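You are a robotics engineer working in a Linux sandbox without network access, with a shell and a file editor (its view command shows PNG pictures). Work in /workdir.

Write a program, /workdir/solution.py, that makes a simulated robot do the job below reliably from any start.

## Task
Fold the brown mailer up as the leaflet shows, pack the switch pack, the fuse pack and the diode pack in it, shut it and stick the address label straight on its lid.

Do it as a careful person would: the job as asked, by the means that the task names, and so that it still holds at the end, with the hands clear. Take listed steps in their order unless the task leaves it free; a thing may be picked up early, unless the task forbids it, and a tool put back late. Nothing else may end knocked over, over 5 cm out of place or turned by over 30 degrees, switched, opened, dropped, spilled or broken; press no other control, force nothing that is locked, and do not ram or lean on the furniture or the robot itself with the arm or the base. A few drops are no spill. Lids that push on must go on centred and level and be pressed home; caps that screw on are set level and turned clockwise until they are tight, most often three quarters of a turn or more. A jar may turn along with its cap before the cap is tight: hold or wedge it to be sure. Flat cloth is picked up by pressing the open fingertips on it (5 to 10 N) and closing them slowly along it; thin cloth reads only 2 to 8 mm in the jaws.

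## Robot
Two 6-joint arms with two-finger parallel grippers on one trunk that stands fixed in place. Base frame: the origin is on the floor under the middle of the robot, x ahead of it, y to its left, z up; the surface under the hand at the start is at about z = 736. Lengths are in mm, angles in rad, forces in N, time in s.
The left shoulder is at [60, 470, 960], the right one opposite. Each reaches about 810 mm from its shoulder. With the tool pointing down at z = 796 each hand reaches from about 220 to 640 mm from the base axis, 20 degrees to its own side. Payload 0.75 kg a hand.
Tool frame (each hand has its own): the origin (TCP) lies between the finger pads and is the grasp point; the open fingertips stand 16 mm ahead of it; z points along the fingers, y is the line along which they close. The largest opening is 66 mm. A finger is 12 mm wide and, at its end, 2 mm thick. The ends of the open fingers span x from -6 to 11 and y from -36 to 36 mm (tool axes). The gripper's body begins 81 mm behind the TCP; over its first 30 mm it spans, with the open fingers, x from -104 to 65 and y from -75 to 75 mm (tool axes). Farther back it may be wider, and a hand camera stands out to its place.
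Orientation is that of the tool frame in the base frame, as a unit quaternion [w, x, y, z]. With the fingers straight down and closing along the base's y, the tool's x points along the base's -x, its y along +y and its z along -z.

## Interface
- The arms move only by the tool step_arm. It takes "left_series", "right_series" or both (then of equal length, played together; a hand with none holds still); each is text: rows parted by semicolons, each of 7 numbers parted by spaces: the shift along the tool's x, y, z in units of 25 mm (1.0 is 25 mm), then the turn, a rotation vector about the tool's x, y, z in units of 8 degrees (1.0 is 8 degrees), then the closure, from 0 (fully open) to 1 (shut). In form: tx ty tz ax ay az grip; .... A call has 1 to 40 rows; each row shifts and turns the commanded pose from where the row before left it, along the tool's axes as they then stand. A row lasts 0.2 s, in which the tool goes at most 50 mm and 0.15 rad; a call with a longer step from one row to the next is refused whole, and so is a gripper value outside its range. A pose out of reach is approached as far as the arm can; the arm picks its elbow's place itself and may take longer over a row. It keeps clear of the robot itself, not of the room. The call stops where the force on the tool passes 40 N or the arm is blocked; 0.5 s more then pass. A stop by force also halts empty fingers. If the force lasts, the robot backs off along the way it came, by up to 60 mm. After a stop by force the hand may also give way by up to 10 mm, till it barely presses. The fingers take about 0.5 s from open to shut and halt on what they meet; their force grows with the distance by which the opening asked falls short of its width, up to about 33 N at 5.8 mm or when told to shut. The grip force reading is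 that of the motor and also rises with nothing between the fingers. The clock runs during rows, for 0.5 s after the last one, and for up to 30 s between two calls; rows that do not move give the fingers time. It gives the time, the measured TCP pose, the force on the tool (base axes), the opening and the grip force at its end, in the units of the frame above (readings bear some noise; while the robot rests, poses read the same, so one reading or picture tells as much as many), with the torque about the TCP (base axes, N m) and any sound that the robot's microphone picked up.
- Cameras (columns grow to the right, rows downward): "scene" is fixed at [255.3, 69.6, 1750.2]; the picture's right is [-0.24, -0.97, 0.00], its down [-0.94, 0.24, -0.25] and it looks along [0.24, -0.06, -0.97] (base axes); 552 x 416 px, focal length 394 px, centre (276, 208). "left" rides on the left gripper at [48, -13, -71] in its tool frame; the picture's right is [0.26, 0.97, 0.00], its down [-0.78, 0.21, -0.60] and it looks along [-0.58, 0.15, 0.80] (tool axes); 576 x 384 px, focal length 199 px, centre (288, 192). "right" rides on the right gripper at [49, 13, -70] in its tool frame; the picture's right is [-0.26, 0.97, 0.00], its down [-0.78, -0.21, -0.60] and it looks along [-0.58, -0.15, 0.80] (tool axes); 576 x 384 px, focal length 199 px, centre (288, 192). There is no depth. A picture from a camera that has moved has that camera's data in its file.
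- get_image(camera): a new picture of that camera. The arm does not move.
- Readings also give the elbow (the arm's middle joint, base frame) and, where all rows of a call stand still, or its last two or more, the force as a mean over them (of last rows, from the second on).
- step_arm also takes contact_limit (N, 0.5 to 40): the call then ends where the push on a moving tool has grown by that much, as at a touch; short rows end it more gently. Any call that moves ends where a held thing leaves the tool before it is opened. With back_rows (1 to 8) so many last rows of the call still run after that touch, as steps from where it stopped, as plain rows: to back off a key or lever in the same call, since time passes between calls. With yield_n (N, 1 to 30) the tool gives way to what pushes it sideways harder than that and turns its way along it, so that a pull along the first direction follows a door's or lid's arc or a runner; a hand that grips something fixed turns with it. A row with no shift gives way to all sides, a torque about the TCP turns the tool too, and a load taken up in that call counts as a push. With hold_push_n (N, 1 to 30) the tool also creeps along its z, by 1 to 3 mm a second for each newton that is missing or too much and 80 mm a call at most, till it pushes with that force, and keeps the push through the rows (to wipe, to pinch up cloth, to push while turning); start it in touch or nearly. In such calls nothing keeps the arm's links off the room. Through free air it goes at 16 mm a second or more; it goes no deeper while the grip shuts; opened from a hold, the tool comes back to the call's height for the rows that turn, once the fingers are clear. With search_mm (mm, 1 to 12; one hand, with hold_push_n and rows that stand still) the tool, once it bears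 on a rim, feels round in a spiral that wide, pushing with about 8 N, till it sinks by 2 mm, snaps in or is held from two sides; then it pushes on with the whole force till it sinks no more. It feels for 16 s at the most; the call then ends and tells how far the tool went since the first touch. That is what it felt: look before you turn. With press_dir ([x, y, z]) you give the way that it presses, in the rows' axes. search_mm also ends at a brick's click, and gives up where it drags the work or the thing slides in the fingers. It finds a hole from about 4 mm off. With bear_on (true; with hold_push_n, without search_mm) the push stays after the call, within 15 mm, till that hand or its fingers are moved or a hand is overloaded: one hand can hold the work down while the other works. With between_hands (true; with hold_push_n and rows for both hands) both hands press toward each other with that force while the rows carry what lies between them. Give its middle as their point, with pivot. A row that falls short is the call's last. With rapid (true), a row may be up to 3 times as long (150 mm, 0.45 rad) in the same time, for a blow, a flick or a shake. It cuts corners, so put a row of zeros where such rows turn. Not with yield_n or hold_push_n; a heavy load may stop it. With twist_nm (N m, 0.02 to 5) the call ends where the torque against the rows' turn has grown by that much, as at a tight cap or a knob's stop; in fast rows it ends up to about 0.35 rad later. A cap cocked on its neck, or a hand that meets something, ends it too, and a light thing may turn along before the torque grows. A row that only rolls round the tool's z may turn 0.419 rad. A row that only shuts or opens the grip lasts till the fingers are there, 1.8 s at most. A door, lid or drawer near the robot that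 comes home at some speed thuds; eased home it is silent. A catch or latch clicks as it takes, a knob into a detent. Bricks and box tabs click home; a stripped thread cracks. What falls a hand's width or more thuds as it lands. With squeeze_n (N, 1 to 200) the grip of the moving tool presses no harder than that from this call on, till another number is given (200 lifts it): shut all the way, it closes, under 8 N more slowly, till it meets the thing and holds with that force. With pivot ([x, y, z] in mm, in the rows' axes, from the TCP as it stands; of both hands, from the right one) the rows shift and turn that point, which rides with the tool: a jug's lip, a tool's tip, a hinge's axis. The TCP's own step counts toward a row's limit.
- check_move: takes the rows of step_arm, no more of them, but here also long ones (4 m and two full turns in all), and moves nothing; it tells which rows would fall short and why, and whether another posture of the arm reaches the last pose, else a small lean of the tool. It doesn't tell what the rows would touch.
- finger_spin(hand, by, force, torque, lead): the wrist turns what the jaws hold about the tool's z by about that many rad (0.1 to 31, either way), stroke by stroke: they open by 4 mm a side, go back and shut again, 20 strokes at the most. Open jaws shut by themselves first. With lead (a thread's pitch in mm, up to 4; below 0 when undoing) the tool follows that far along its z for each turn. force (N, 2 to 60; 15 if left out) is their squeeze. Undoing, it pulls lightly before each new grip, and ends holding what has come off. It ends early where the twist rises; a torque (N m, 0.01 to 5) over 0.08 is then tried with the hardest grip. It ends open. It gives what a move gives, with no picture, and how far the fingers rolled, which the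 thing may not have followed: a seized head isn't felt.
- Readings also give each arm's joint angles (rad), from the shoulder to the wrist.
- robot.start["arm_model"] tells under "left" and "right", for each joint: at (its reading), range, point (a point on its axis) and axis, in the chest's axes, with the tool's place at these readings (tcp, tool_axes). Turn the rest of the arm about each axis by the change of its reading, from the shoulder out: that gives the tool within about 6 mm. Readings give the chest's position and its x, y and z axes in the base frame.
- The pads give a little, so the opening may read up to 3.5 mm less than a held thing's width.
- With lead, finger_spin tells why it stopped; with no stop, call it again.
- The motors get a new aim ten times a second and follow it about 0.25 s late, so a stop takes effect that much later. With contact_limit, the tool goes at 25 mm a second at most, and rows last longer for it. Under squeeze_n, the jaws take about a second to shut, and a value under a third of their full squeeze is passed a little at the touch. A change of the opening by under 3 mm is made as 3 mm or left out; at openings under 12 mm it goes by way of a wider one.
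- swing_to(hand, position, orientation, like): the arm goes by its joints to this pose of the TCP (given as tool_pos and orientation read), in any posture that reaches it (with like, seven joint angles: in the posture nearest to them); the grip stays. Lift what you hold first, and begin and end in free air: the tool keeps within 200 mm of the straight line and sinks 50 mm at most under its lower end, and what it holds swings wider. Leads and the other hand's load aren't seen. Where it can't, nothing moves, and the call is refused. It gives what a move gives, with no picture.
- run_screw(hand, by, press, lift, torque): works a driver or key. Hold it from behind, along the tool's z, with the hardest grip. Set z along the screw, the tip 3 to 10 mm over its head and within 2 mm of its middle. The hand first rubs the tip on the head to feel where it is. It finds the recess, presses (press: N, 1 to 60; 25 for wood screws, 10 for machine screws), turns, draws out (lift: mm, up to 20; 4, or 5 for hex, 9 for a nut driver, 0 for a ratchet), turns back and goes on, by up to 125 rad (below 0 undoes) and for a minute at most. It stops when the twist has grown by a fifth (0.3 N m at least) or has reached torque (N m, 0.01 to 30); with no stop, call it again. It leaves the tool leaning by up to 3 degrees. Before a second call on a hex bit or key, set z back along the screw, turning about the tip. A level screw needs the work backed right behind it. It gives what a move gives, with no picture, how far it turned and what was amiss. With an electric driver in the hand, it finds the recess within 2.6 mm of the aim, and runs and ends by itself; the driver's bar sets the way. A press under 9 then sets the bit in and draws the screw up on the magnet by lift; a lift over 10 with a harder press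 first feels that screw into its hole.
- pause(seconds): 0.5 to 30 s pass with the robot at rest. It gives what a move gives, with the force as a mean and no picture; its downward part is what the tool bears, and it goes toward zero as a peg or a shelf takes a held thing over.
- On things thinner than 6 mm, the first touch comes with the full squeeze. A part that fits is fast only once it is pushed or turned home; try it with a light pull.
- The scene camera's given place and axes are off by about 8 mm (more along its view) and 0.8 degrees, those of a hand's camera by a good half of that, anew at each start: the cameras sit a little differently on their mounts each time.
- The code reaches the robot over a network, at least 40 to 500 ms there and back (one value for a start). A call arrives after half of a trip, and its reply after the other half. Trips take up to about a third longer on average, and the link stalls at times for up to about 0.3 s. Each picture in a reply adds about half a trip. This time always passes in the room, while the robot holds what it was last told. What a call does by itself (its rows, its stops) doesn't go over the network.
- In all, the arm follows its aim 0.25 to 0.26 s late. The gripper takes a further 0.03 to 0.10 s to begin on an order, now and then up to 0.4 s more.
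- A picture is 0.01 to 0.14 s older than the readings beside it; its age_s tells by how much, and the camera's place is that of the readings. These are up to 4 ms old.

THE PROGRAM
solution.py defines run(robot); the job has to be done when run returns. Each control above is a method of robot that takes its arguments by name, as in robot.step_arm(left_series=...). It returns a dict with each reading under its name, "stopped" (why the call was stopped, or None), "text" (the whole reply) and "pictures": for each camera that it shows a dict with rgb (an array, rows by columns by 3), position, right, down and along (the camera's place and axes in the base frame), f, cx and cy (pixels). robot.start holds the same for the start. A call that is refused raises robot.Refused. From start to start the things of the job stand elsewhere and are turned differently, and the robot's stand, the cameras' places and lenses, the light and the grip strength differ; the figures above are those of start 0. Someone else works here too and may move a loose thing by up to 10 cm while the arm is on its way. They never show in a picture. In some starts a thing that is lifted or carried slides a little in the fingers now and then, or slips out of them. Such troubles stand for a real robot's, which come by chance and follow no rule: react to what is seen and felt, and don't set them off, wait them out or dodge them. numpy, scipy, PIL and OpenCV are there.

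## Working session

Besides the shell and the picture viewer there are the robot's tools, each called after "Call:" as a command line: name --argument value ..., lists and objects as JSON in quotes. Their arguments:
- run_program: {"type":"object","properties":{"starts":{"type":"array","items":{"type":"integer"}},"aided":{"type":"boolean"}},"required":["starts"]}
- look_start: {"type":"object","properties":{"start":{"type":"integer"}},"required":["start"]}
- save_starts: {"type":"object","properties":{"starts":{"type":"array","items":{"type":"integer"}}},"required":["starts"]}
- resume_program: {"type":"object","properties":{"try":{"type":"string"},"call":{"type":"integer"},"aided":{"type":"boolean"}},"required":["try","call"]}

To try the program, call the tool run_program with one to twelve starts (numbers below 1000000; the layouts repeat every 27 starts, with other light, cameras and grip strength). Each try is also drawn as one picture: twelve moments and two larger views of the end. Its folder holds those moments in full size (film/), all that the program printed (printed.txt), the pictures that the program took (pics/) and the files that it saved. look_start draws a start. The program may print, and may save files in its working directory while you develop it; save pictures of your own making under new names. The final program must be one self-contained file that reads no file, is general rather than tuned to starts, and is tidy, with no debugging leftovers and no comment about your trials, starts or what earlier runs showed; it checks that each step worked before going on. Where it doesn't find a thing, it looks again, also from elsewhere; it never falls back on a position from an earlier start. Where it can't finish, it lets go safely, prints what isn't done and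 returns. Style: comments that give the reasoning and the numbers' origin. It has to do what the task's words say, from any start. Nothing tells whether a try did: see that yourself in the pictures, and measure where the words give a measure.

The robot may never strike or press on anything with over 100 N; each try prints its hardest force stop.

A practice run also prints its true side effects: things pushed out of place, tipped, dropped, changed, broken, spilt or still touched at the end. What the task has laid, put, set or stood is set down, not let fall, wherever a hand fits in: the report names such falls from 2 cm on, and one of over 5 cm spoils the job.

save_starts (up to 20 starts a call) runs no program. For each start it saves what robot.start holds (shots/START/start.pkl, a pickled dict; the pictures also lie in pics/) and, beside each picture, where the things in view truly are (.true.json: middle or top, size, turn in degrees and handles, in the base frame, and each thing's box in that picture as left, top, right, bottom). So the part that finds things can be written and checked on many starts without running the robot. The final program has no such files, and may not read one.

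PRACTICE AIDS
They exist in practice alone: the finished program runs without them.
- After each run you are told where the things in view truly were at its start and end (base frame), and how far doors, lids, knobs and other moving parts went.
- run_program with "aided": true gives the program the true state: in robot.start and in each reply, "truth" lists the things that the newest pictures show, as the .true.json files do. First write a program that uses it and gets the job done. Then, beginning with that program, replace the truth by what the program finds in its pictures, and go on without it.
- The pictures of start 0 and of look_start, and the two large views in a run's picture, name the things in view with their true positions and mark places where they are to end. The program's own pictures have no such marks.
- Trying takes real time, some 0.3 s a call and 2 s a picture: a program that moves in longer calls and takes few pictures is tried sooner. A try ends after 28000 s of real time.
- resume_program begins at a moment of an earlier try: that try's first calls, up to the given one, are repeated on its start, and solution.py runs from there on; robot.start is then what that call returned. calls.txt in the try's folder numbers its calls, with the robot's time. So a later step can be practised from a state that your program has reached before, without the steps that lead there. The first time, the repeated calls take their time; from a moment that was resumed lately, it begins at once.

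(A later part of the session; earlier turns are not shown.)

```bash
cd /workdir && ./w.sh '10[67]' 'shut lid'; ./j.sh 107_start29 | grep -A30 'press L' | head -22 | cut -c1-150; cd dev; python3 tr4.py 107_start29 561 586;  grep ' look ' ../runs/107_start29/log.txt | awk '$1>=556 && $1<=612' | sed 's/RBe.*Li90//' | cut -c1-150; python3 why3.py 107_start44/state_674
```

```text
106:32 (434,-96)/-130 R@[30,214,0] az80 r90 L@[-81,-30,66] az-150 el43 r270 716 shut lid @720 ERR738[tuck+11] > lid91 tuck88 Lt93 Li87
106:33 (413,-170)/-128 R@[30,214,0] az80 r90 L@[-81,-30,66] az-150 el43 r180 677 shut lid @681 > lid91 tuck88
106:37 (406,-167)/-130 R@[30,214,0] az80 r90 L@[-81,-30,66] az-150 el43 r270 564 shut lid @568 > lid91 tuck88 Lt89 Li91
106:38 (404,-150)/-131 R@[30,214,0] az80 r90 L@[-81,-30,66] az-150 el43 r270 614 shut lid @618 > lid91 tuck88 Lt91 Li88
106:42 (367,-168)/-141 R@[30,214,0] az70 r90 L@[-81,-30,66] az-150 el43 r135 753 shut lid @757 ERR776[tuck+21] > lid91 tuck88
106:46 (393,-196)/-130 R@[30,214,0] az80 r90 L@[-81,-30,66] az-150 el43 r90 920 shut lid @924 > lid91 tuck88 Lt91 Li88
106:47 (370,-176)/-138 R@[30,214,0] az70 r90 L@[-81,-30,66] az-150 el43 r135 837 shut lid @841 > lid91 tuck88
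106:48 (452,-136)/-130 R@[30,214,0] az80 r90 L@[-81,-30,66] az-150 el43 r270 635 shut lid @639 > lid91 tuck88 Lt90 Li89
107:28 (417,-150)/-129 R@[30,214,0] az80 r90 L@[-81,-30,66] az-150 el43 r270 716 shut lid @720 > lid91 tuck88 Lt95 Li84
107:29 (448,-132)/-130 R@[30,214,0] az70 r90 L@[-81,-30,66] az-150 el43 r135 556 shut lid @560 > lid31 tuck98 Lt94 Li85
107:30 (435,-168)/-130 R@[30,214,0] az80 r90 L@[-81,-30,66] az-150 el43 r90 578 shut lid @582 ERR601[tuck+9] > lid91 tuck88
107:36 (388,-211)/-130 R@[30,214,0] az80 r90 L@[-81,-30,66] az-150 el43 r90 674 shut lid @679 ERR697[tuck+11] > lid91 tuck88 Lt92 Li87
107:39 (434,-138)/-130 R@[30,214,0] az80 r90 L@[-81,-30,66] az-150 el43 r270 738 shut lid @742 ERR764[tuck+9] > lid91 tuck88 Lt91 Li89
107:40 (408,-152)/-129 R@[30,214,0] az80 r90 L@[-81,-30,66] az-150 el43 r270 676 shut lid @680 > lid91 tuck88 Lt93 Li86 Lw94
107:43 (417,-155)/-129 R@[30,214,0] az80 r90 L@[-81,-30,66] az-150 el43 r270 611 shut lid @615 > lid91 tuck88 Lt92 Li88
107:44 674 shut lid >
107:44 681 shut lid >
107:44 688 shut lid >
107:44 695 shut lid >
107:44 702 shut lid >
107:44 709 shut lid >
107:45 (452,-113)/-129 R@[30,214,0] az80 r90 L@[-81,-30,66] az-150 el43 r270 660 shut lid @664 ERR683[tuck+16] > lid91 tuck88
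107:50 (450,95)/-49 L@[-30,214,0] az100 r270 R@[81,-30,66] az-30 el43 r90 817 shut lid @821 > lid91 tuck88 Rt95 Ri84
561 M-2,3,2/0/0 l -91,-36,115 e-2,2,7 f-1,25,-4 w0 r 43,70,188 e1,-1,0 f0,0,3 w60
562 M-2,3,2/0/0 l -90,-39,103 e-1,-1,-5 f0,-9,4 w0 r 43,70,188 e1,-1,0 f0,-1,3 w60
563 M-2,3,2/0/0 l -90,-37,114 e0,1,6 f-1,18,-5 w0 r 43,70,188 e1,-1,0 f0,-1,3 w60
564 M-2,3,2/0/0 l -90,-40,101 e0,-2,-8 f0,-21,2 w0 r 43,70,188 e1,-1,0 f0,-1,3 w60
565 M-2,3,2/0/0 l -90,-37,110 e0,0,1 f-1,3,-5 w0 r 43,70,188 e1,-1,0 f0,0,3 w60
566 M-2,3,2/0/0 l -78,-30,74 e-1,1,-2 f0,-15,4 w0 r 43,70,188 e1,-1,0 f0,-1,3 w60
567 M-2,3,2/0/0 l -77,-28,82 e0,3,7 f0,20,-5 w0 r 43,70,188 e1,-1,0 f1,0,3 w60
568 M-2,3,2/0/0 l -78,-31,71 e0,0,-5 f-1,-3,2 w0 r 43,70,188 e1,-1,0 f0,-1,3 w60
569 M-2,3,2/0/0 l -77,-29,82 e0,2,7 f0,24,-5 w0 r 43,70,188 e1,-1,0 f-1,-2,4 w60
570 M-2,3,2/0/0 l -77,-31,72 e0,-1,-4 f-1,4,4 w0 r 43,70,188 e1,-1,0 f0,-1,3 w60
571 M-2,3,2/0/0 l -77,-30,79 e0,0,3 f-1,10,-6 w0 r 43,70,188 e1,-1,0 f0,-1,3 w60
572 M-2,3,2/0/0 l -77,-31,75 e1,-1,0 f0,-2,3 w0 r 43,70,188 e1,-1,0 f0,0,2 w60
573 M-2,3,2/0/0 l -76,-32,70 e1,-2,0 f1,-2,12 w0 r 43,70,188 e1,-1,0 f-1,-2,2 w60 Lt91 Li89
574 M-2,3,2/0/0 l -77,-32,70 e1,-2,0 f-1,-13,13 w0 r 43,70,188 e1,-1,0 f0,0,3 w60
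577 M-2,2,2/0/0 l -76,-33,70 e1,-2,0 f0,-11,12 w0 r 44,69,187 e1,0,1 f-2,2,3 w60
578 M-2,2,2/0/0 l -76,-33,70 e1,-2,0 f-1,-10,13 w0 r 32,43,163 e0,-1,0 f-3,3,3 w60
579 M-2,2,2/0/0 l -76,-33,70 e1,-2,0 f0,-11,13 w0 r 29,38,161 e-1,1,2 f-3,3,4 w60
580 M-6,-4,2/0/0 l -77,-32,70 e0,-1,0 f0,3,0 w0 r 23,-18,110 e-28,46,-18 f3,-1,1 w66 lid31 tuck98 Lt94 Li85
581 M-6,-4,2/0/0 l -77,-32,70 e0,-1,0 f0,-2,7 w0 r 23,-18,110 e-28,46,-18 f4,-1,1 w66
582 M-6,-4,2/0/0 l -77,-32,69 e0,-1,0 f0,-3,6 w0 r 23,-18,110 e-28,46,-18 f0,-1,5 w66
583 M-7,-3,2/-2/0 l -91,-41,114 e-1,-1,6 f0,19,-4 w20 r 23,-17,110 e0,1,0 f1,0,5 w65
584 M-5,-7,2/-3/0 l -91,-41,114 e-1,-1,6 f0,19,-6 w20 r 32,-21,151 e2,0,-2 f-1,0,-8 w64 lid21 tuck65
585 M-5,-7,2/-3/0
556 1117s look 2 fit442 (449.4,-132.3)/-130.4 F90 B90 lid3 tuck42  Lw92 | 
560 1126s look 2 fit605 (448.2,-132.2)/-130.3 F90 B90 lid3 tuck42  Lw92 | 
576 1142s look 1 fit341 (449.1,-132.7)/-130.3 F90 B90 lid3 tuck42  Lw92 | 
586 1166s look 0 fit-94 (443.0,-123.2)/-132.8 F90 B90 lid3 tuck42  Lw92 | lid-18 tuck-22
588 1166s look 0 fit59 (445.1,-125.8)/47.7 F90 B90 lid3 tuck42  Lw92 | lid-18 tuck-22 d3/-179
593 1176s look 2 fit317 (444.0,-124.3)/47.1 F90 B90 lid86 tuck100  Lw91 | lid+67 tuck+37 d3/-180
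604 1199s look 1 fit161 (423.6,-155.1)/44.5 F90 B90 lid86 tuck100  Lw91 | lid+67 tuck+37 d3/-179
606 1205s look 0 fit91 (425.4,-157.5)/45.1 F90 B90 lid86 tuck100  Lw91 | lid+67 tuck+37 d3/-179
609 1209s look 1 fit161 (423.2,-155.0)/44.3 F90 B90 lid79 tuck105  Lw94 | lid+59 tuck+42 d3/-180
612 1216s look 1 fit83 (424.1,-155.1)/44.5 F90 B90 lid79 tuck105  Lw94 | lid+59 tuck+42 d2/-179
shut the lid (393.9,-180.8)/-140.1 F90 B90 lid6 tuck43 RBe90 RFe90 Ro90 Rt90 Ri90 Rw94 LBe90 LFe90 Lo90 Lt90 Li90 Lw92 [48, 138] handles [0, 0, 0]
-180:802/0/793 w0,571 h214,680 =34/0
-160:785/0/770 w0,641 h191,699 =76/0
-140:799/0/786 w0,478 h286,773 =169/0
-120:855/0/841 w0,157 h445,841 =137/0
-100:921/0/906 w0,2 h567,906 =2/0
-80:870/0/857 w18,0 h541,857 =18/0
-60:821/0/807 w159,0 h486,804 =159/0
-40:819/0/805 w156,2 h389,774 =125/0
-20:821/0/811 w89,95 h277,715 =10/0
0:804/0/793 w48,306 h175,702 =2/0
20:786/0/772 w43,481 h154,721 =24/0
40:799/0/786 w26,508 h254,780 =29/0
60:855/0/841 w73,447 h413,841 =179/0
80:921/0/906 w68,452 h542,906 =277/0
100:868/0/857 w33,394 h536,857 =246/0
120:821/0/808 w4,343 h497,791 =144/0
140:818/0/807 w8,388 h433,749 =95/0
160:820/0/810 w5,470 h316,696 =59/0
```

```bash
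cd /workdir && wc -l src/*.py && ls && ls dev | head -80
```

```text
    24 src/00_head.py
    99 src/10_geometry.py
   177 src/20_mailer.py
    98 src/30_kinematics.py
   242 src/35_arms.py
   180 src/40_vision.py
   117 src/45_shape.py
   172 src/50_room.py
   350 src/55_strokes.py
   221 src/58_planning.py
   224 src/60_bench.py
   188 src/65_handling.py
   137 src/70_folding.py
   133 src/75_packing.py
   197 src/80_fetching.py
   143 src/90_job.py
  2702 total
all.sh
build.py
dev
go.sh
j.sh
k.sh
l.sh
lg.sh
lib.py
mock
mock_old
pics
runs
shots
solution.py
src
src_ctx6
start0
tru.py
v
w.sh
__pycache__
aid.py
base.py
cal1.pkl
cal1.py
cal2.py
cal3.py
cal4.pkl
cal4.py
cal5.py
col.py
ed.py
feas.py
half.npy
hooks.py
lg.py
looks.py
lp.py
mkrooms.py
mock.py
mot.py
moved.py
opts.py
realrooms.py
rect0.py
rect1.py
resume.txt
room1.py
rooms.py
rt.py
sheet.py
st.py
st2.py
st3.py
st4.py
st5.py
st6.py
t1.pkl
t1.py
t10.py
t11.py
t12.py
t13.py
t14.py
t15.py
t2.py
t3.py
t4.py
t5.py
t6.py
t7.py
t8.py
t9.py
t_pick.py
t_pick2.py
t_pick3.py
t_pick4.py
tr.py
tr2.py
tr3.py
tr4.py
util.py
v1.py
v2.py
v3.py
v4.py
v5.py
ways.py
why.py
why2.py
why3.py
words.py
x_back.py
x_cal.py
x_creep.py
x_first.py
x_job.py
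x_label.py
x_lag.py
x_lid.py
```

```bash
cd /workdir && cat src/55_strokes.py
```

```text
# ---------------------------------------------------------------------------
# Strokes: what a hand does, told in the mailer's frame
# ---------------------------------------------------------------------------
# A stroke can be made in many ways, with the hand leaning this way or that.
# All of them are worked out together, so that the arms can take their pick.

DOWN = turn(Y, 180)
BOTH = (1, -1)
ALL_ROUND = np.arange(0, 360, 15)
UPPER_ROLLS = (90, 135, 180, 225, 270)
TIPPING = 28.0  # lifting the front wall by that much leaves room for a fingertip under the sides

# axes: the tool's orientation.  spot: where it touches, on the flat blank.  finger: the
# one that touches (+-1, along the tool's y).  follow: the share of a panel's turn that the tool makes too.
Ways = namedtuple('Ways', 'axes spot finger follow cost')
# A pose on a stroke, for each way.  shape is how the mailer is bent by then;
# the hand has to be clear of all its panels but those named in touching.
Key = namedtuple('Key', 'tool gap shape touching speed push wait', defaults=((), 60.0, NO_PUSH, 0.0))


def leaning(azimuth, elevation, roll):
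    """The orientation that has the wrist in this direction from the tip.  At roll 180
    the big camera is uppermost; at 90 the finger +1 is, at 270 the finger -1."""
    return turn(Z, azimuth) @ turn(Y, 90 - np.asarray(elevation)) @ DOWN @ turn(Z, -np.asarray(roll))


def all_ways(spots, azimuths, elevations, rolls, fingers=(1,), follows=(0,)):
    spot, azimuth, elevation, roll, finger, follow = map(np.array, zip(*itertools.product(
        spots, azimuths, elevations, rolls, fingers, follows)))
    return Ways(leaning(azimuth, elevation, roll), spot.astype(float), finger, follow, np.zeros(len(spot)))


def some(ways, index):
    return Ways(*(values[index] for values in ways))


def fingertip(finger, gap):
    return TIP + np.multiply.outer(finger, Y) * gap / 2


def touching(axes, finger, gap, point, toward):
    """The tool pose in which the fingertip's corner that leads in this direction is at the point."""
    lead = np.clip(8 * rotate(inverse(axes), toward), -1, 1)
    return placed(axes, fingertip(finger, gap) + lead * (np.ptp(TIP_X) / 2, 0 if gap else 1.5, 0), point)


def backed_off(key, back=30.0, up=12.0):
    return key._replace(tool=shift(up * Z) @ key.tool @ shift(-back * Z), speed=100.0, push=NO_PUSH, wait=0.0)


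class Stroke:
    """The ways in which keys_for(shape, ways) leaves the hand clear of table and mailer.
    The first two keys are free of the card; the third touches it or takes hold.
    Each of the variants gives other angles that some hinges may take meanwhile.
    toll(arm, ways, stations) gives further costs, by station and way."""

    def __init__(self, shape, ways, keys_for, variants=(), picking=False, toll=None):
        self.keys_for, self.picking, self.toll = keys_for, picking, toll
        keys = keys_for(shape, ways)
        room, alive = np.full((2, len(ways.cost)), np.inf), np.arange(len(ways.cost))
        varied = [key._replace(shape=key.shape.bent(angles)) for key in keys[2:] for angles in variants]
        for key in keys[len(keys) // 2:] + keys[:len(keys) // 2] + varied:
            hand = hand_balls(key.gap)
            balls = moved_balls(key.tool[alive], hand)
            gaps = np.minimum(key.shape.distance(balls[..., :3], [n for n in NAMES if n not in key.touching]) - hand[:, 3],
                              1.5 * (balls[..., 2] - hand[:, 3]))
            # The farther from the tips, the less sure is a ball's place relative to the card.
            # The first key is reached at speed and before a close look.
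            shares = (gaps - 10) / 6 if key is keys[0] else (gaps + 1) / (np.minimum(0.17 * (TIP_Z - hand[:, 2]), 20) + 1)
            room[:, alive] = np.minimum(room[:, alive], [part.min(1) for part in np.split(shares, [20], 1)])
            alive = alive[room[:, alive].min(0) > 0.3]
        # A finger that brushes the card does less harm than the hand's body.
        self.ways = some(ways._replace(cost=ways.cost + [2, 5] @ np.maximum([[1.0], [1.25]] - room, 0) ** 2), alive)
        self.keys = [key._replace(tool=key.tool[alive]) for key in keys]

    def keeping(self, index):
        """A copy with only these ways."""
        kept = copy.copy(self)
        kept.ways, kept.keys = some(self.ways, index), [key._replace(tool=key.tool[index]) for key in self.keys]
        return kept

    def thinned(self, count):
        """A copy with no more than that many ways, cheap ones by preference."""
        return self.keeping(np.argsort(self.ways.cost + np.random.default_rng(0).uniform(0, 3, len(self.ways.cost)))[:count])

    def single(self, index, shape):
        """The keys of one way, for the mailer's shape as it is known now."""
        return [key._replace(tool=key.tool[0]) for key in self.keys_for(shape, some(self.ways, [index]))]


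def pressing(shape, spots, variants=(), push=-18 * Z, elevations=(43, 54, 68)):
    """The shut fingertips come down on one of these spots (in the mailer's frame)."""
    def keys_for(shape, ways):
        on = Key(touching(ways.axes, 1, 0, ways.spot, -Z), 0, shape, speed=12, push=push, wait=0.2)
        return [backed_off(on, 20, 25), backed_off(on, 0, 6), on]

    return Stroke(shape, all_ways(spots, ALL_ROUND[::2], elevations, UPPER_ROLLS), keys_for, variants)


def bearing_down(shape, name, force):
    """The shut fingers lie across the hinge at the top of this panel and press it down."""
    def keys_for(shape, ways):
        tool = touching(ways.axes, 1, 0, apply(shape.frame[name], ways.spot) + (MID + 10 * FINGER_TAPER) * Z, -Z) @ shift(10 * Z)
        on = Key(tool, 0, shape, speed=12, push=-force * Z, wait=1.0)
        return [backed_off(on, 20, 25), backed_off(on, 0, 7), on._replace(push=on.push / 2), on, backed_off(on, 0, 7), backed_off(on, 20, 25)]

    azimuths = heading(PANELS[name].outward) + np.arange(-45, 46, 15)
    return Stroke(shape, all_ways(spots_on(name, 0, (-15, 0, 15), MID), azimuths, (14, 22, 30), UPPER_ROLLS), keys_for)


def rocking(shape, name, spots, goal, force):
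    """The shut fingertips press a panel down, at one of these spots of the blank, until the goal is reached."""
    def keys_for(shape, ways):
        arc = [Key(touching(ways.axes, 1, 0, apply(bent.frame[name], ways.spot), -Z), 0, bent, speed=40)
               for bent in on_the_way(shape, [goal])]
        home = arc[-1]._replace(push=-force * Z, wait=1.5)
        return [backed_off(arc[0], 30, 25), backed_off(arc[0], 0, 10), *arc, home, backed_off(home, 0, 8), backed_off(home, 30, 25)]

    return Stroke(shape, all_ways(spots, ALL_ROUND[::2], (43, 54, 68, 80), UPPER_ROLLS), keys_for)


def flap_length(name):
    panel = PANELS[name]
    return ((panel.outline - panel.hinge[:2]) @ panel.outward[:2]).max()


def spots_on(name, out, along, z=0.0):
    """Points of the blank that far out from a panel's hinge and along it; z = 0 is the underside."""
    panel = PANELS[name]
    return [panel.hinge * LEVEL + o * panel.outward + a * hinge_axis(name) + z * Z
            for o in np.atleast_1d(out) for a in along]


def astride(name, spots, skews, pitches=(0,), finger=-1):
    """Ways in which the hand points at a flat panel's hinge from outside, with a finger toward each face.
    The upper (1) or the lower (-1) finger does the work.  follow is how far the hand is pitched up about the hinge."""
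    outward = PANELS[name].outward
    ways = all_ways(spots, heading(outward) + np.array(skews), [0], (90, 270), follows=pitches)
    return ways._replace(finger=finger * np.sign(ways.axes[:, 2, 1]), cost=3 + 3 * ways.axes[:, :3, 2] @ outward)


def on_the_way(shape, goals, step=18.0):
    """The shapes from this one through each of the goals, no more than a step apart in the sum of their angles."""
    shapes = [shape]
    for goal in goals:
        start = shapes[-1]
        count = int(sum(abs(angle - start.angles[n]) for n, angle in goal.items()) / step) + 1
        shapes += [start.bent({n: start.angles[n] + (angle - start.angles[n]) * k / count for n, angle in goal.items()})
                   for k in range(1, count + 1)]
    return shapes


def raising(shape, name, along, goal, lift, shove, then=()):
    """Raise a flap that lies flat to the goal, at one of these places along its cut edge, which takes the force lift.
    If further goals are given, the finger lets go, slips under the flap and carries it on to them.

    No finger gets under card on a table.  But a steep finger that stands on the table and presses its pad
    against the cut edge carries it up by friction.  The blank yields to that push, and the arm falls back
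    by some mm now and then; so the finger goes on shoving the blank toward the other hand while it rises."""
    outward, axis = PANELS[name].outward, hinge_axis(name)

    def keys_for(shape, ways):
        def key(bent, out, up=0.0, pitch=ways.follow, overlap=0.0, push=NO_PUSH, **more):
            frame = np.eye(4) if bent is shape else bent.frame[name]
            point = apply(frame, ways.spot - overlap * outward) + out * outward + up * Z
            return Key(touching(turn(axis, pitch) @ ways.axes, ways.finger, OPEN, point, -Z), OPEN, bent, (name,),
                       push=rotate(frame, push), **more)

        press, shapes = -shove * outward, on_the_way(shape, [goal], 13)[1:]
        near = key(shape, 5, 6)
        keys = [backed_off(near, 20, 15), near, key(shape, 3.5, push=-4 * Z, speed=12, wait=0.2),
                key(shape, 0, push=press / 4 - 3 * Z, speed=8), key(shape, -2, push=press - 2 * Z, speed=4, wait=0.4)]
        keys += [key(bent, -2 - 8 * k / len(shapes), push=press + lift * Z, speed=25) for k, bent in enumerate(shapes, 1)]
        keys.append(key(shapes[-1], 10, 5))
        if then:
            keys += [key(shape, 12, 8, 48), *(key(shape, out, 2, 48, speed=25) for out in (12, -20))]
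            keys += [key(bent, -6, 0, 48, 16, speed=100) for bent in on_the_way(shape, then, 36)[1:]]
            keys += [keys[-3], keys[-5]]
        return keys + [backed_off(keys[-1], 25, 10)]

    ways = astride(name, spots_on(name, flap_length(name), along, 0.6), (-24, -12, 0, 12, 24), (66, 74, 82))
    return Stroke(shape, ways._replace(cost=6 * ways.cost + (ways.follow < 70)), keys_for)


def under_edge(shape, name, ways, axes, face, gap=OPEN):
    """The tool pose in which a finger bears on a flap's underside with its tip at the way's spot; or, while
    the finger's face (given as a direction toward the tip) leans over the flap, with that face on the flap's edge."""
    panel, frame = PANELS[name], shape.frame[name]
    overlap = flap_length(name) - (ways.spot - panel.hinge) @ panel.outward
    face = rotate(inverse(frame), face)
    lean = np.maximum(np.arctan2(-face[:, 2], -face @ panel.outward), 0)[:, None]
    point = ways.spot + overlap[:, None] * ((1 - np.cos(lean)) * panel.outward - np.sin(lean) * Z)
    return touching(axes, ways.finger, gap, apply(frame, point), frame[:3, 2])


def tipped(shape):
    """How the mailer hangs when its front wall is lifted by TIPPING."""
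    angle = np.degrees(np.arcsin(TIPPING / flap_length('bottom')))
    return shape.bent({'bottom': angle, 'front wall': 90 - angle})


def scooping(shape, name, along, hinge, goal, rest):
    """A finger slips under a flap while the mailer is tipped, and bends the hinge to the goal and back to rest."""
    outward, axis = PANELS[name].outward, hinge_axis(name)

    def keys_for(shape, ways):
        def key(angle, **more):
            bent, pitch = shape.bent({hinge: angle}), turn(axis, 36 + ways.follow * angle)
            return Key(under_edge(bent, name, ways, pitch @ ways.axes, rotate(pitch, -outward)), OPEN, bent, (name, hinge), **more)

        under = Key(touching(key(0).tool, ways.finger, OPEN, ways.spot + 10 * outward + 6 * Z, -Z), OPEN, tipped(shape), (name,), 40)
        near = under._replace(tool=shift(20 * outward) @ under.tool)
        arc = [key(angle) for angle in (*np.linspace(20, goal, 6), (goal + rest) / 2, rest)]
        return [backed_off(near, 20, 15), near, under, *arc, backed_off(arc[-1])]

    spots = spots_on(name, flap_length(name) - 20, along)
    return Stroke(shape, astride(name, spots, range(-36, 37, 12), (0, 0.12, 0.25)), keys_for)


def rolling(shape, names, along, stages):
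    """Take the corner of a flap that is bent to an L between the fingers.  The lower finger slips under its
    foot while the mailer is tipped and sets that upright; then the hand swings over the top and shuts.
    Last it tilts inward, which shears the inner wall down and its tab into the slot.
    A stage gives the hinges' angles, the hand's pitch, how far the finger reaches past the corner, and the opening."""
    foot = names[0]
    outward, axis = PANELS[foot].outward, hinge_axis(foot)
    sandwich = [*names, *(n for n in NAMES if n.endswith('ear'))]

    def keys_for(shape, ways):
        def key(angles, pitch, depth, gap, **more):
            bent = shape.bent(dict(zip(names, angles)))
            point = apply(bent.frame[foot], ways.spot - depth * (outward + max(-cosd(pitch), 0) * Z))
            return Key(placed(turn(axis, pitch) @ ways.axes, fingertip(ways.finger, gap), point), gap, bent, sandwich, **more)

        arc = [key(*stage, speed=60 if stage[1] < 90 else 14) for stage in stages]
        # The hand comes in level and nearly shut, so that the upper finger meets the flap low down and stays outside it.
        near = key(stages[0][0], 44, 0, 18)
        near = near._replace(tool=shift(60 * outward) @ near.tool, shape=shape)
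        if arc[0].shape.angles[foot] == 0:
            # Tipping lifts a flat side most near the front.
            near, arc[0] = (k._replace(tool=shift(7 * Z - (ways.spot + 22) * Y) @ k.tool, shape=tipped(k.shape)) for k in (near, arc[0]))
        angles, _, depth, gap = stages[-1]
        if sum(angles) < 270:
            return [backed_off(near, 15, 10), near, *arc, backed_off(arc[-1], 45, 0)]
        shut, tilted = (key(angles, pitch, depth, gap, speed=14, wait=1.0)._replace(gap=0.0) for pitch in (87, 100))
        off = arc[-1]._replace(gap=30.0, speed=60)
        return [backed_off(near, 15, 10), near, *arc, shut, *2 * [tilted, tilted._replace(gap=30.0, wait=0.6)], off, backed_off(off, 85, 0)]

    return Stroke(shape, astride(foot, spots_on(foot, flap_length(foot), along), range(-36, 37, 4)), keys_for)


def doubling(shape, name, ways, goals, dwell):
    """Fold a flap over toward its parent, from the side of the fold: one finger pushes it round through these goals,
    the other stays just behind the parent.  follow is how far the hand turns."""
    base = PANELS[name].parent

    def keys_for(shape, ways):
        def key(bent):
            left = goals[-1][name] - bent.angles[name]
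            frame = bent.frame[base] @ turn(hinge_axis(name), -np.clip(0.6 * left - 6, 0, ways.follow))
            axes, across = frame @ ways.axes, frame[:, :3, 2]
            height = apply(inverse(bent.frame[base]) @ bent.frame[name], ways.spot[0])[2]
            gap = np.clip(height / (across[0] @ bent.frame[base][:3, 2]), 0, OPEN)
            return Key(under_edge(bent, name, ways, axes, axes[:, :3, 2] - FINGER_TAPER * across, gap), gap, bent, (name, base), 30)

        arc = [key(bent) for bent in on_the_way(shape, goals, 24)]
        near = backed_off(arc[0], 8, 0)
        # The finger that pushed gives way to the flap; the other stays.
        off = arc[-1]._replace(tool=arc[-1].tool @ shift(np.outer(ways.finger, Y) * (OPEN - arc[-1].gap) / 3 - 8 * Z), gap=OPEN)
        return [backed_off(near), near, *arc[:-1], arc[-1]._replace(wait=dwell), off, backed_off(off, 65, 0)._replace(speed=50)]

    return Stroke(shape, ways, keys_for)


def shutting(shape, stages):
    """Take the corner of lid and tuck flap between the fingertips and lead both through these pairs of angles.
    Then the front finger swings clear, and the other presses the lid home."""
    def keys_for(shape, ways):
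        def key(lid, tuck, pitch, gap, inset, **more):
            bent = shape.bent({'lid': lid, 'tuck': tuck})
            tool = placed(turn(X, -pitch) @ ways.axes, fingertip(ways.finger, gap), ways.spot - inset * Y)
            return Key(bent.frame['lid'] @ tool, gap, bent, ('lid', 'tuck'), **{'speed': 35, **more})

        # Either tip bears this far from the corner, as long as the hand opens wide enough.
        insets = [min(40, 29 / cosd(tuck / 2)) for _, tuck in stages]
        arc = [key(lid, tuck, 90 - tuck / 2, 2 * inset * cosd(tuck / 2) + CARD * sind(tuck / 2), inset)
               for (lid, tuck), inset in zip(stages, insets)]
        home = [key(stages[-1][0] + 3, 104, 58, OPEN, 36), key(79, 98, 70, OPEN, 30), key(90, 90, 80, OPEN, 26)]
        near = backed_off(arc[0], 8, 0)
        return [backed_off(near), near, *arc, *home, home[-1]._replace(push=-14 * Z, wait=2.0), backed_off(home[-1], 60)]

    return Stroke(shape, astride('tuck', spots_on('tuck', 0, (-30, 0, 30)), range(-40, 41, 10)), keys_for)


def sweeping(shape, name, ways, hinge, goal, dwell, rest, rubbing, haste=1.0, slide_to=np.inf, force=0.0, heel=0.0, variants=()):
    """The shut fingers push a panel's underside until the hinge is bent to the goal, dwell, and ease off to rest.
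    Meanwhile the hand tips about the mailer's x, haste times faster than the panel, and its tips slide on the panel
    until they are slide_to from its hinge.  They bear with their very end, or with their flank as far back as heel."""
    def keys_for(shape, ways):
        now, panel = shape.angles[hinge], PANELS[name]
        slide = np.outer(np.minimum(slide_to - (ways.spot - panel.hinge) @ panel.outward, 0), panel.outward)

        def key(angle, off=0.0, out=True):
            bent, share = shape.bent({hinge: angle}), (angle - now) / (goal - now)
            frame = bent.frame[name]
            axes = turn(X, ways.follow * min(haste * share, 1)) @ ways.axes
            point = apply(frame, ways.spot + (min(1.5 * share, 1) if out else 1) * slide - (off + FINGER_TAPER * heel) * Z)
            return Key(touching(axes, 1, 0, point, frame[:3, 2]) @ shift(heel * Z), 0, bent, rubbing,
                       push=force * share * (not off) * frame[:3, 2])

        arc = [key(angle) for angle in np.linspace(now, goal, 9)[1:]]
        home = [key(angle, out=False) for angle in np.linspace(goal, rest, 4)[1:-1]] + [key(rest, 6, False)]
        return [backed_off(key(now, 20), 40), key(now, 6), *arc[:-1], arc[-1]._replace(wait=dwell), *home, backed_off(home[-1])]

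    return Stroke(shape, ways, keys_for, variants)


def pinching(shape, name, spots, goals=(), dwell=0.0, rubbing=(), push=NO_PUSH, upright=()):
    """Take a flap by its faces, lead it through these goals, dwelling at the last but one, and let go.
    No second hand is needed: the table takes the hinge's moment under the rest of the blank."""
    def keys_for(shape, ways):
        def key(bent, gap=0.0, **more):
            return Key(bent.frame[name] @ placed(ways.axes, TIP, ways.spot), gap, bent, (name, *rubbing), **more)

        # The hand cannot lie flatter than 38 degrees; a lower flap is scooped up by the closing fingers.
        lack = max(38 - shape.slope(name), 0)
        held = shape.bent({name: shape.angles[name] + lack})
        keys = [key(held, min(32 + 1.6 * lack, OPEN))._replace(shape=shape, touching=()),
                key(held.bent(upright), speed=30, wait=1.0, push=push)]
        for goal in goals:
            if goal is goals[-1]:
                keys[-1] = keys[-1]._replace(wait=keys[-1].wait + dwell)
            keys += map(key, on_the_way(keys[-1].shape, [goal])[1:])
        keys.append(key(keys[-1].shape, 36 if goals else keys[0].gap, wait=0.6))
        return [backed_off(keys[0], 40, 5), *keys, backed_off(keys[-1], 40, 5)]

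    return Stroke(shape, astride(name, spots, np.arange(-50, 51, 12.5)), keys_for)


def handles(shape):
    """The pinches by which the mailer can be towed."""
    grips = {'front wall': spots_on('front wall', 42, (-55, -28, 28, 55), MID)}
    for side in SIDES:
        if shape.locked(side):
            grips[f'{side} outer wall'] = spots_on(f'{side} outer wall', 45, (-25, 0, 25), 4.8)
        elif shape.slope(f'{side} outer wall') < 10:
            grips[f'{side} inner wall'] = spots_on(f'{side} inner wall', 42, (-28, 0, 28), MID)
    # Friction in its hinge leaves the front wall the more upright, the more it was held so.
    upright = {'front wall': 88} if shape.angles['front wall'] > 60 else {}
    return [pinching(shape, name, spots, upright=upright) for name, spots in grips.items() if shape.slope(name) > 16]
```

```bash
cd /workdir && cat src/70_folding.py src/65_handling.py
```

```text
# ---------------------------------------------------------------------------
# The folds
# ---------------------------------------------------------------------------

def on_card(xs, ys):
    return [(sign * x, y, CARD) for sign in BOTH for x in xs for y in ys]


def out_of_line(across, limit):
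    """A push that is far to one side of the hold spins the blank or twists it up."""
    return lambda a, b: np.where(abs((a - b) @ across) < 1.4 * limit, ((a - b) @ across / limit) ** 4, np.inf)


def tip_up(shape):
    """With the back wall held down, all that lies before it is one long lever.
    Once that crease is broken, the blank is a seesaw."""
    if shape.angles['back wall'] > shape.angles['bottom'] + 15:
        return Task([rocking(shape, 'lid', spots_on('lid', (40, 80), (-30, 0, 30), CARD), {'bottom': shape.angles['back wall']}, 0)])
    first, last = ({'bottom': angle, 'back wall': angle, 'front wall': 8} for angle in (32, 92))
    return Task([raising(shape, 'front wall', (-68, -48, -25, 25, 48, 68), first, 1.8, 9, [last]),
                 pressing(shape, on_card((15, 45, 70), (74, 90)) + on_card((95, 112), [74]), [last], -18 * Z - 4 * Y, (22, 32, 43, 56))], out_of_line(X, 45))


# A crease springs back by nearly half, so a wall is folded until its ears meet the sides, and held there.
WALL_CREASE = 138


def fold_front_wall(shape):
    """Take the front wall while the blank is tipped up, set the bottom down and bend the wall against the table."""
    goals = {'bottom': 0, 'front wall': max(shape.slope('front wall'), 55)}, {'front wall': WALL_CREASE}, {'front wall': 88}
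    return Task([pinching(shape, 'front wall', spots_on('front wall', 42, (-55, -28, 28, 55), MID), goals, 12, carried_by('back wall'))])


def lay_down(shape):
    return Task([rocking(shape, 'bottom', on_card((60, 110, 140), (0, -30)), {'bottom': 0}, 0)])


def fold_back_wall(shape):
    """The finger starts high on the lid and slides toward its hinge, so as not to break that one."""
    ways = all_ways(spots_on('lid', (85, 110, 135), (-58, -25, 25, 58)), np.arange(30, 151, 15), (15, 22, 30, 42),
                    UPPER_ROLLS, follows=(20, 36, 52, 68))
    ways = ways._replace(cost=(ways.spot[:, 1] - ways.spot[:, 1].min()) / 25)
    stroke = sweeping(shape, 'lid', ways, 'back wall', WALL_CREASE + 5, 20, 85, ['front wall'], slide_to=35, force=3)
    holder = pressing(shape, on_card([140], (-25, 0, 25)), [{'back wall': a} for a in (120, 145)], 3 * Y - 20 * Z, (32, 43, 54))
    return Task([stroke, holder], out_of_line(X, 90))


def holding_front(shape, side, places=(-28, -45, -62), slope=91, toward=0.0):
    """A pinch on the front wall, at one of these distances from its middle toward the side that is worked on."""
    spots = [(SIDES[side] * x, -94, MID) for x in places]
    return pinching(shape, 'front wall', spots, push=toward * SIDES[side] * X - 12 * Z, upright={'front wall': slope})


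EAR_CREASE = 146


def fold_back_ear(shape, side):
    """The wing stands over this ear, so the hand comes from the side and soon ducks in front of the wing.
    It pushes low down, where it hardly bends the wall."""
    name, sx = f'{side} back ear', SIDES[side]
    ways = all_ways([(118 * sx, 69, 0)], 90 - sx * np.array([60, 70, 80, 90]), (35, 40, 45, 50, 56), ALL_ROUND, follows=(15, 25, 35, 45))
    return Task([sweeping(shape, name, ways, name, EAR_CREASE, 10, 82, [name], haste=2.7, variants=[{'back wall': 92}]),
                 holding_front(shape, side)])


def fold_front_ear(shape, side):
    """This ear is open from above, so the flank of the fingers can push its top edge round."""
    name = f'{side} front ear'
    ways = all_ways([(114 * SIDES[side], -104.5, 0)], ALL_ROUND[::2], (66, 78), ALL_ROUND[::2])
    return Task([sweeping(shape.bent({'front wall': 91}), name, ways, name, EAR_CREASE, 6, 84, [name, f'{side} back ear'], heel=16),
                 holding_front(shape, side)])


def side_angles(side, *angles):
    return dict(zip(side_panels(side), angles))


def crease_top(shape, side):
    """Of the two creases at a side's top, the outer one has to be the softer, or the tab stays above its slot.
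    It is broken while the front ear still sticks out and keeps the outer wall flat."""
    _, top, inner = side_panels(side)
    return Task([scooping(shape, inner, SIDES[side] * np.array([20, 30]), top, 122, 50),
                 holding_front(shape, side, (20, 35, -20), 85, 2)], lift=TIPPING)


def holding_back(shape, side):
    """A pinch on the far wing, which keeps the back wall upright."""
    wing = f'{opposite(side)} wing'
    return pinching(shape, wing, spots_on(wing, 30, SIDES[side] * np.array([4, 14]), MID), push=-5 * Z,
                    upright={'back wall': 87, 'lid': shape.angles['lid'] + 2})


ROLL = (((0, 133, 0), 37, 9, 60), ((22, 117, 0), 36, 13, 46), ((45, 96, 0), 35, 15, 42), ((70, 76, 0), 38, 15, 46),
        ((90, 74, 0), 44, 15, 50), ((90, 82, 0), 62, 17, 50), ((90, 92, 14), 78, 22, 50), ((90, 92, 38), 90, 31, 45),
        ((90, 92, 58), 90, 43, 34), ((90, 85, 80), 90, 48, 23), ((90, 90, 90), 88, 48, 10))


def roll_side(shape, side):
    """The ears fit under a side's top only while the walls are upright, and the back wall sinks under the lid's weight.
    So the first side is only set up at first, and rolled in when the other hand is free to hold that wall."""
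    flat, first = shape.angles[f'{side} outer wall'] < 22, not shape.locked(opposite(side))
    stages = ROLL[1:] if not flat else ROLL[:5] + ROLL[3:1:-1] if first else ROLL
    holder = holding_back(shape, side) if first and not flat else holding_front(shape, side, (-20, -35, -50), 86, 2)
    return Task([rolling(holder.keys[2].shape, side_panels(side), range(-28, 29, 4), stages), holder], lift=TIPPING * flat)


def press_side(shape, side):
    """Ears on walls that lean outward prop a side's top up, so that its tabs stay short of home."""
    return Task([bearing_down(shape, f'{side} inner wall', 22)])


def fold_wing(shape, side):
    """A wing goes into the box only if it stands square, and for that it has to be doubled right over."""
    name = f'{side} wing'
    ways = astride(name, spots_on(name, 40, [SIDES[side] * -6]), SIDES[side] * np.arange(0, 51, 10), [40], finger=1)
    # Until the finger pushes along the lid, that gives way, and the box tips a little; 20 degrees stand for both.
    goals = {name: shape.angles[name] + 14, 'lid': 20}, {name: 100, 'lid': 14}, {name: 160, 'lid': shape.angles['lid']}
    return Task([doubling(shape, name, ways, goals, 3.0), holding_front(shape, side, (20, -28, -55), 89)])


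def crease_tuck(shape):
    """The tuck flap is only started, so that it keeps its spring and holds the lid shut."""
    return Task([pinching(shape, 'tuck', spots_on('tuck', 36, (-30, 0, 30), MID), ({'tuck': 100}, {'tuck': 55}), 2)])


def shut_lid(shape):
    """Bent square, the tuck flap would come down on the front wall; it clears that from 107 degrees on."""
    lid, tuck = shape.angles['lid'], shape.angles['tuck']
    stages = [(lid, angle) for angle in np.linspace(tuck, 120, 5)] + [(angle, 120) for angle in np.linspace(lid, 64, 6)[1:]]
    # The other hand holds the box down by a side's top.  It comes from outside, so as not to catch the lid.
    tops = [(sx * 81, y, 66.5) for sx in BOTH for y in (-30, -10, 10)]
    holder = pressing(shape, tops, [{'lid': a} for a in (30, 60, 80, 90)], -14 * Z)
    return Task([shutting(shape, stages), holder.keeping(holder.ways.axes[:, 0, 2] * holder.ways.spot[:, 0] < -35)])


def press_lid(shape):
    return Task([rocking(shape, 'lid', spots_on('lid', 85, (-30, 0, 30)), {'lid': 91, 'tuck': 89}, 20)])
# ---------------------------------------------------------------------------
# Handling the mailer
# ---------------------------------------------------------------------------

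# Card grips the table about as hard as it is pressed on it, and a fingertip grips card a little better.
DRAGGING_FORCE = 13.0
NEAR = 14  # sliding is too rough to bring the mailer any nearer to a station


class Handler(Bench):
    def keys(self, part):
        """A part's keys in the room, for the mailer as it is known now."""
        pose = self.mailer.pose if part.anchor is None else part.anchor
        return [key._replace(tool=pose @ key.tool, push=rotate(pose, key.push))
                for key in part.stroke.single(part.way, self.shape)]

    def path(self, part, keys):
        path = Path(part.arm)
        for key in keys:
            path.line(key.tool, key.speed, fingertip(part.stroke.ways.finger[part.way], key.gap), key.gap, key.push)
            path.wait(key.wait)
        return path

    def approach(self, parts):
        """Bring the hands to their first keys.  Tells whether the mailer is still where it was."""
        firsts = {part.arm: self.keys(part)[0] for part in parts}
        self.deploy({arm: (arm.solve(key.tool), key.gap) for arm, key in firsts.items()})
        before = self.mailer.pose
        self.look(*firsts)
        return Stations.apart(before, self.mailer.pose) < 12

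    def engage(self, task, later=(), together=0):
        """Make ready for a task.  Gives the arms' parts."""
        for later in itertools.tee(later):
            parts = self.arrange(task, later, together)
            if self.approach(parts):
                return parts
        raise Setback('the mailer keeps moving')

    def arrange(self, task, later=(), together=0):
        """Slide the mailer, if need be, to where the task and later ones can be done."""
        room, arms = self.room, self.rig.arms
        goal, shunned, room.nudging = None, [], False
        for attempt in range(20):
            here = self.mailer.pose
            cost, parts = cast_task(room, arms, task, here)
            later, soon, tasks = itertools.tee(later, 3)
            if goal is None and cost < 7 and all(cast_task(room, arms, other, here)[0] < 7
                                                 for other in itertools.islice(soon, together)):
                return parts
            stations = Stations(room, arms, self.mailer, shunned)
            arrived = goal is not None and Stations.apart(here, stations.poses[goal]) < NEAR
            if parts and (arrived or len(shunned) > 1 or attempt > 15):
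                return parts
            if goal is None or arrived or stations.effort[goal] == np.inf:
                goal = stations.best_for(itertools.chain([task], tasks), self.random, 0 if parts else NEAR + 4)
            if parts and (goal is None or Stations.apart(here, stations.poses[goal]) < NEAR):
                return parts
            if goal is None and room.nudging:
                raise Setback('there is no place on the table where the arms can do this')
            if goal is None:
                room.nudging = True
            elif not self.slide(stations.track(goal)):
                goal, shunned = None, shunned + [stations.track(goal)[:3][-1]]
        raise Setback('the mailer does not get to where it can be worked on')

    def reach_in(self, *parts):
        """The first two keys of a stroke are free of the card, so the aim can be corrected there."""
        for k, within in enumerate((4.0, 2.0)):
            self.rig.move(*[self.path(part, [self.keys(part)[k]]).wait() for part in parts])
            self.rig.settle(*[part.arm for part in parts], within=within)

    def take_hold(self, *parts):
        """Go as far as the third key.  The arms are stiff: if a push is to have the force meant,
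        it has to be reckoned from the height at which the tip truly came to rest."""
        self.reach_in(*parts)
        self.rig.move(*[self.path(part, [self.keys(part)[2]]) for part in parts])
        pushing = [part.arm for part in parts if part.arm.push.any()]
        for arm in pushing:
            arm.trim[:3] = 0
        self.rig.move(*[Path(arm).by(Z * (apply(arm.tool(), TIP) - apply(arm.tool(arm.q), TIP))) for arm in pushing])

    def lift_off(self, *arms, gap=None):
        """Take the load off where the hands are, open them if a gap is given, and draw them back."""
        self.rig.move(*[Path(arm).through([arm.joints()], push=NO_PUSH).wait(gap=gap).wait(0.6 if gap else 0).by(8 * Z, 40)
                        .line(shift(25 * Z) @ arm.tool() @ shift(-20 * Z)) for arm in arms])

    def let_go(self, arm):
        """Note that a hand has opened from its load."""
        arm.load, self.rig.squeeze = None, FULL_SQUEEZE

    def slide(self, track):
        """Slide the mailer along the track as far as one hold allows.  Tells whether there was a hold."""
        carry, parts, track = self.hold_for(track)
        if parts and self.approach(parts):
            carry(parts, np.concatenate([[self.mailer.pose], track[1:]]))
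            self.look(*[part.arm for part in parts])
        return bool(parts)

    def hold_for(self, track):
        """The hold with which the mailer gets farthest: how it is used, its parts and its stretch of the track."""
        arms, shape = self.rig.arms, self.shape
        holds = [(self.tow, Task([stroke]), [arm], track) for stroke in handles(shape) for arm in arms[::-1]]
        spots, spread, middle = drag_spots(shape)
        if len(spots):
            both = Task([pressing(shape, spots, push=-DRAGGING_FORCE * Z)] * 2, no_nearer_than(spread))
            # One fingertip can shift the mailer but not turn it.
            one = Task([pressing(shape, [middle], push=-DRAGGING_FORCE * Z)])
            straight = np.r_[True, np.cumprod(abs(wrap(yaw_of(track[1:]) - yaw_of(track[1]))) < 5) > 0]
            holds += [(self.drag, both, arms, track)]
            holds += [(self.drag, one, [arm], pose_of(track[0, :3, :3], track[straight, :3, 3])) for arm in arms]
        holds = [hold for hold in holds if not any(arm.load for arm in hold[2])]
        costs = [[holding_costs(self.room, *part, poses) for part in zip(users, task.strokes)] for _, task, users, poses in holds]
        for limit, least in ((5, min(len(track), 4)), (20, 2)):
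            for count, ((carry, task, users, poses), cost) in itertools.product(range(len(track), least - 1, -1), zip(holds, costs)):
                if count <= len(poses) and Stations.apart(poses[0], poses[count - 1]) > 12:
                    cost, parts = pair_up(users, task, [c[count - 1] for c in cost], poses[:count][::-3])
                    if cost < limit:
                        return carry, parts, poses[:count]
        return None, None, track

    def drag(self, parts, track):
        """Drag the blank by the friction of fingertips, looking after every few steps whether it still follows."""
        self.take_hold(*parts)
        holds = {arm: inverse(track[0]) @ arm.tool(arm.q) for arm, *_ in parts}
        poses = Stations.in_steps(track, 10)
        for first in range(0, len(poses) - 1, 6):
            leg, paths = poses[first:first + 7], [Path(arm) for arm in holds]
            for path, hold in zip(paths, holds.values()):
                for q, ahead in zip(path.arm.solve(leg[1:] @ hold), unit(np.diff(apply(leg @ hold, TIP), axis=0))):
                    path.through([q], push=DRAGGING_FORCE * (0.5 * ahead - Z))
            self.rig.move(*paths)
            self.mailer = self.mailer.at(leg[-1])
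            self.look(*holds)
            if max(norm(apply(self.mailer.pose @ hold, TIP) - apply(arm.tool(), TIP)) for arm, hold in holds.items()) > 14:
                break
        self.lift_off(*holds)

    def tow(self, parts, track):
        """Take the mailer along by a flap.  That is lifted a little, so that the arm's sag does not press it on the table."""
        (part,), rig = parts, self.rig
        arm, keys = part.arm, self.keys(part)
        self.reach_in(part)
        tools = Stations.in_steps(track, 14) @ inverse(track[0]) @ keys[2].tool
        rig.move(self.path(part, keys[2:3]).by(4 * Z, 20).through(arm.solve(shift(4 * Z) @ tools)).by(-4 * Z, 20))
        self.mailer = self.mailer.at(track[-1])
        rig.move(self.path(part, self.keys(part)[3:]))

    def get_clear(self):
        """From wherever a setback has left the hands: let go of the card and park."""
        for attempt in range(4):
            try:
                for arm in self.rig.arms:
                    tip = apply(arm.tool(), TIP)
                    if attempt or self.mailer.distance(tip) < arm.gap / 2 + 25 or tip[2] < self.rig.table_z + 40:
                        # Fingers that lie on the table have no room to open.
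                        self.lift_off(arm, gap=None if arm.load or tip[2] < self.rig.table_z + 20 else max(arm.gap, 20))
                return self.park()
            except Setback as trouble:
                print(f'While getting clear: {trouble}.')
        raise GiveUp('the hands cannot get clear')

    def recover(self, outcome):
        """Get clear and look afresh, first from above and then from close by."""
        self.get_clear()
        if self.look() < 0:
            found = search(self.rig.view(), self.mailer, 250, range(0, 360, 4))[1]
            self.look(guesses=[self.mailer, found])
        self.inspect(outcome, thorough=True)

    def perform(self, parts, lift=0):
        """Make the first part's stroke while the other hand, if it has a part, holds the mailer."""
        worker, *holders = parts
        self.take_hold(*holders)
        holds = [self.keys(holder)[2] for holder in holders]
        for hold in holds:
            self.mailer = self.mailer.bent(hold.shape.angles)
            self.look(worker.arm)
        if lift:
            self.rig.move(*[Path(holder.arm).wait(push=NO_PUSH).by(lift * Z, 40) for holder in holders])
        self.take_hold(worker)
        if lift:
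            self.rig.move(*[Path(holder.arm).by(-lift * Z, 30).wait(0.4, push=hold.push) for holder, hold in zip(holders, holds)])
        keys = self.keys(worker)
        found = worker.arm.tool(worker.arm.q) @ inverse(keys[2].tool)
        self.rig.move(self.path(worker, [key._replace(tool=found @ key.tool) for key in keys[3:]]))
        for holder in holders:
            self.lift_off(holder.arm, gap=holder.stroke.keys[0].gap)
```

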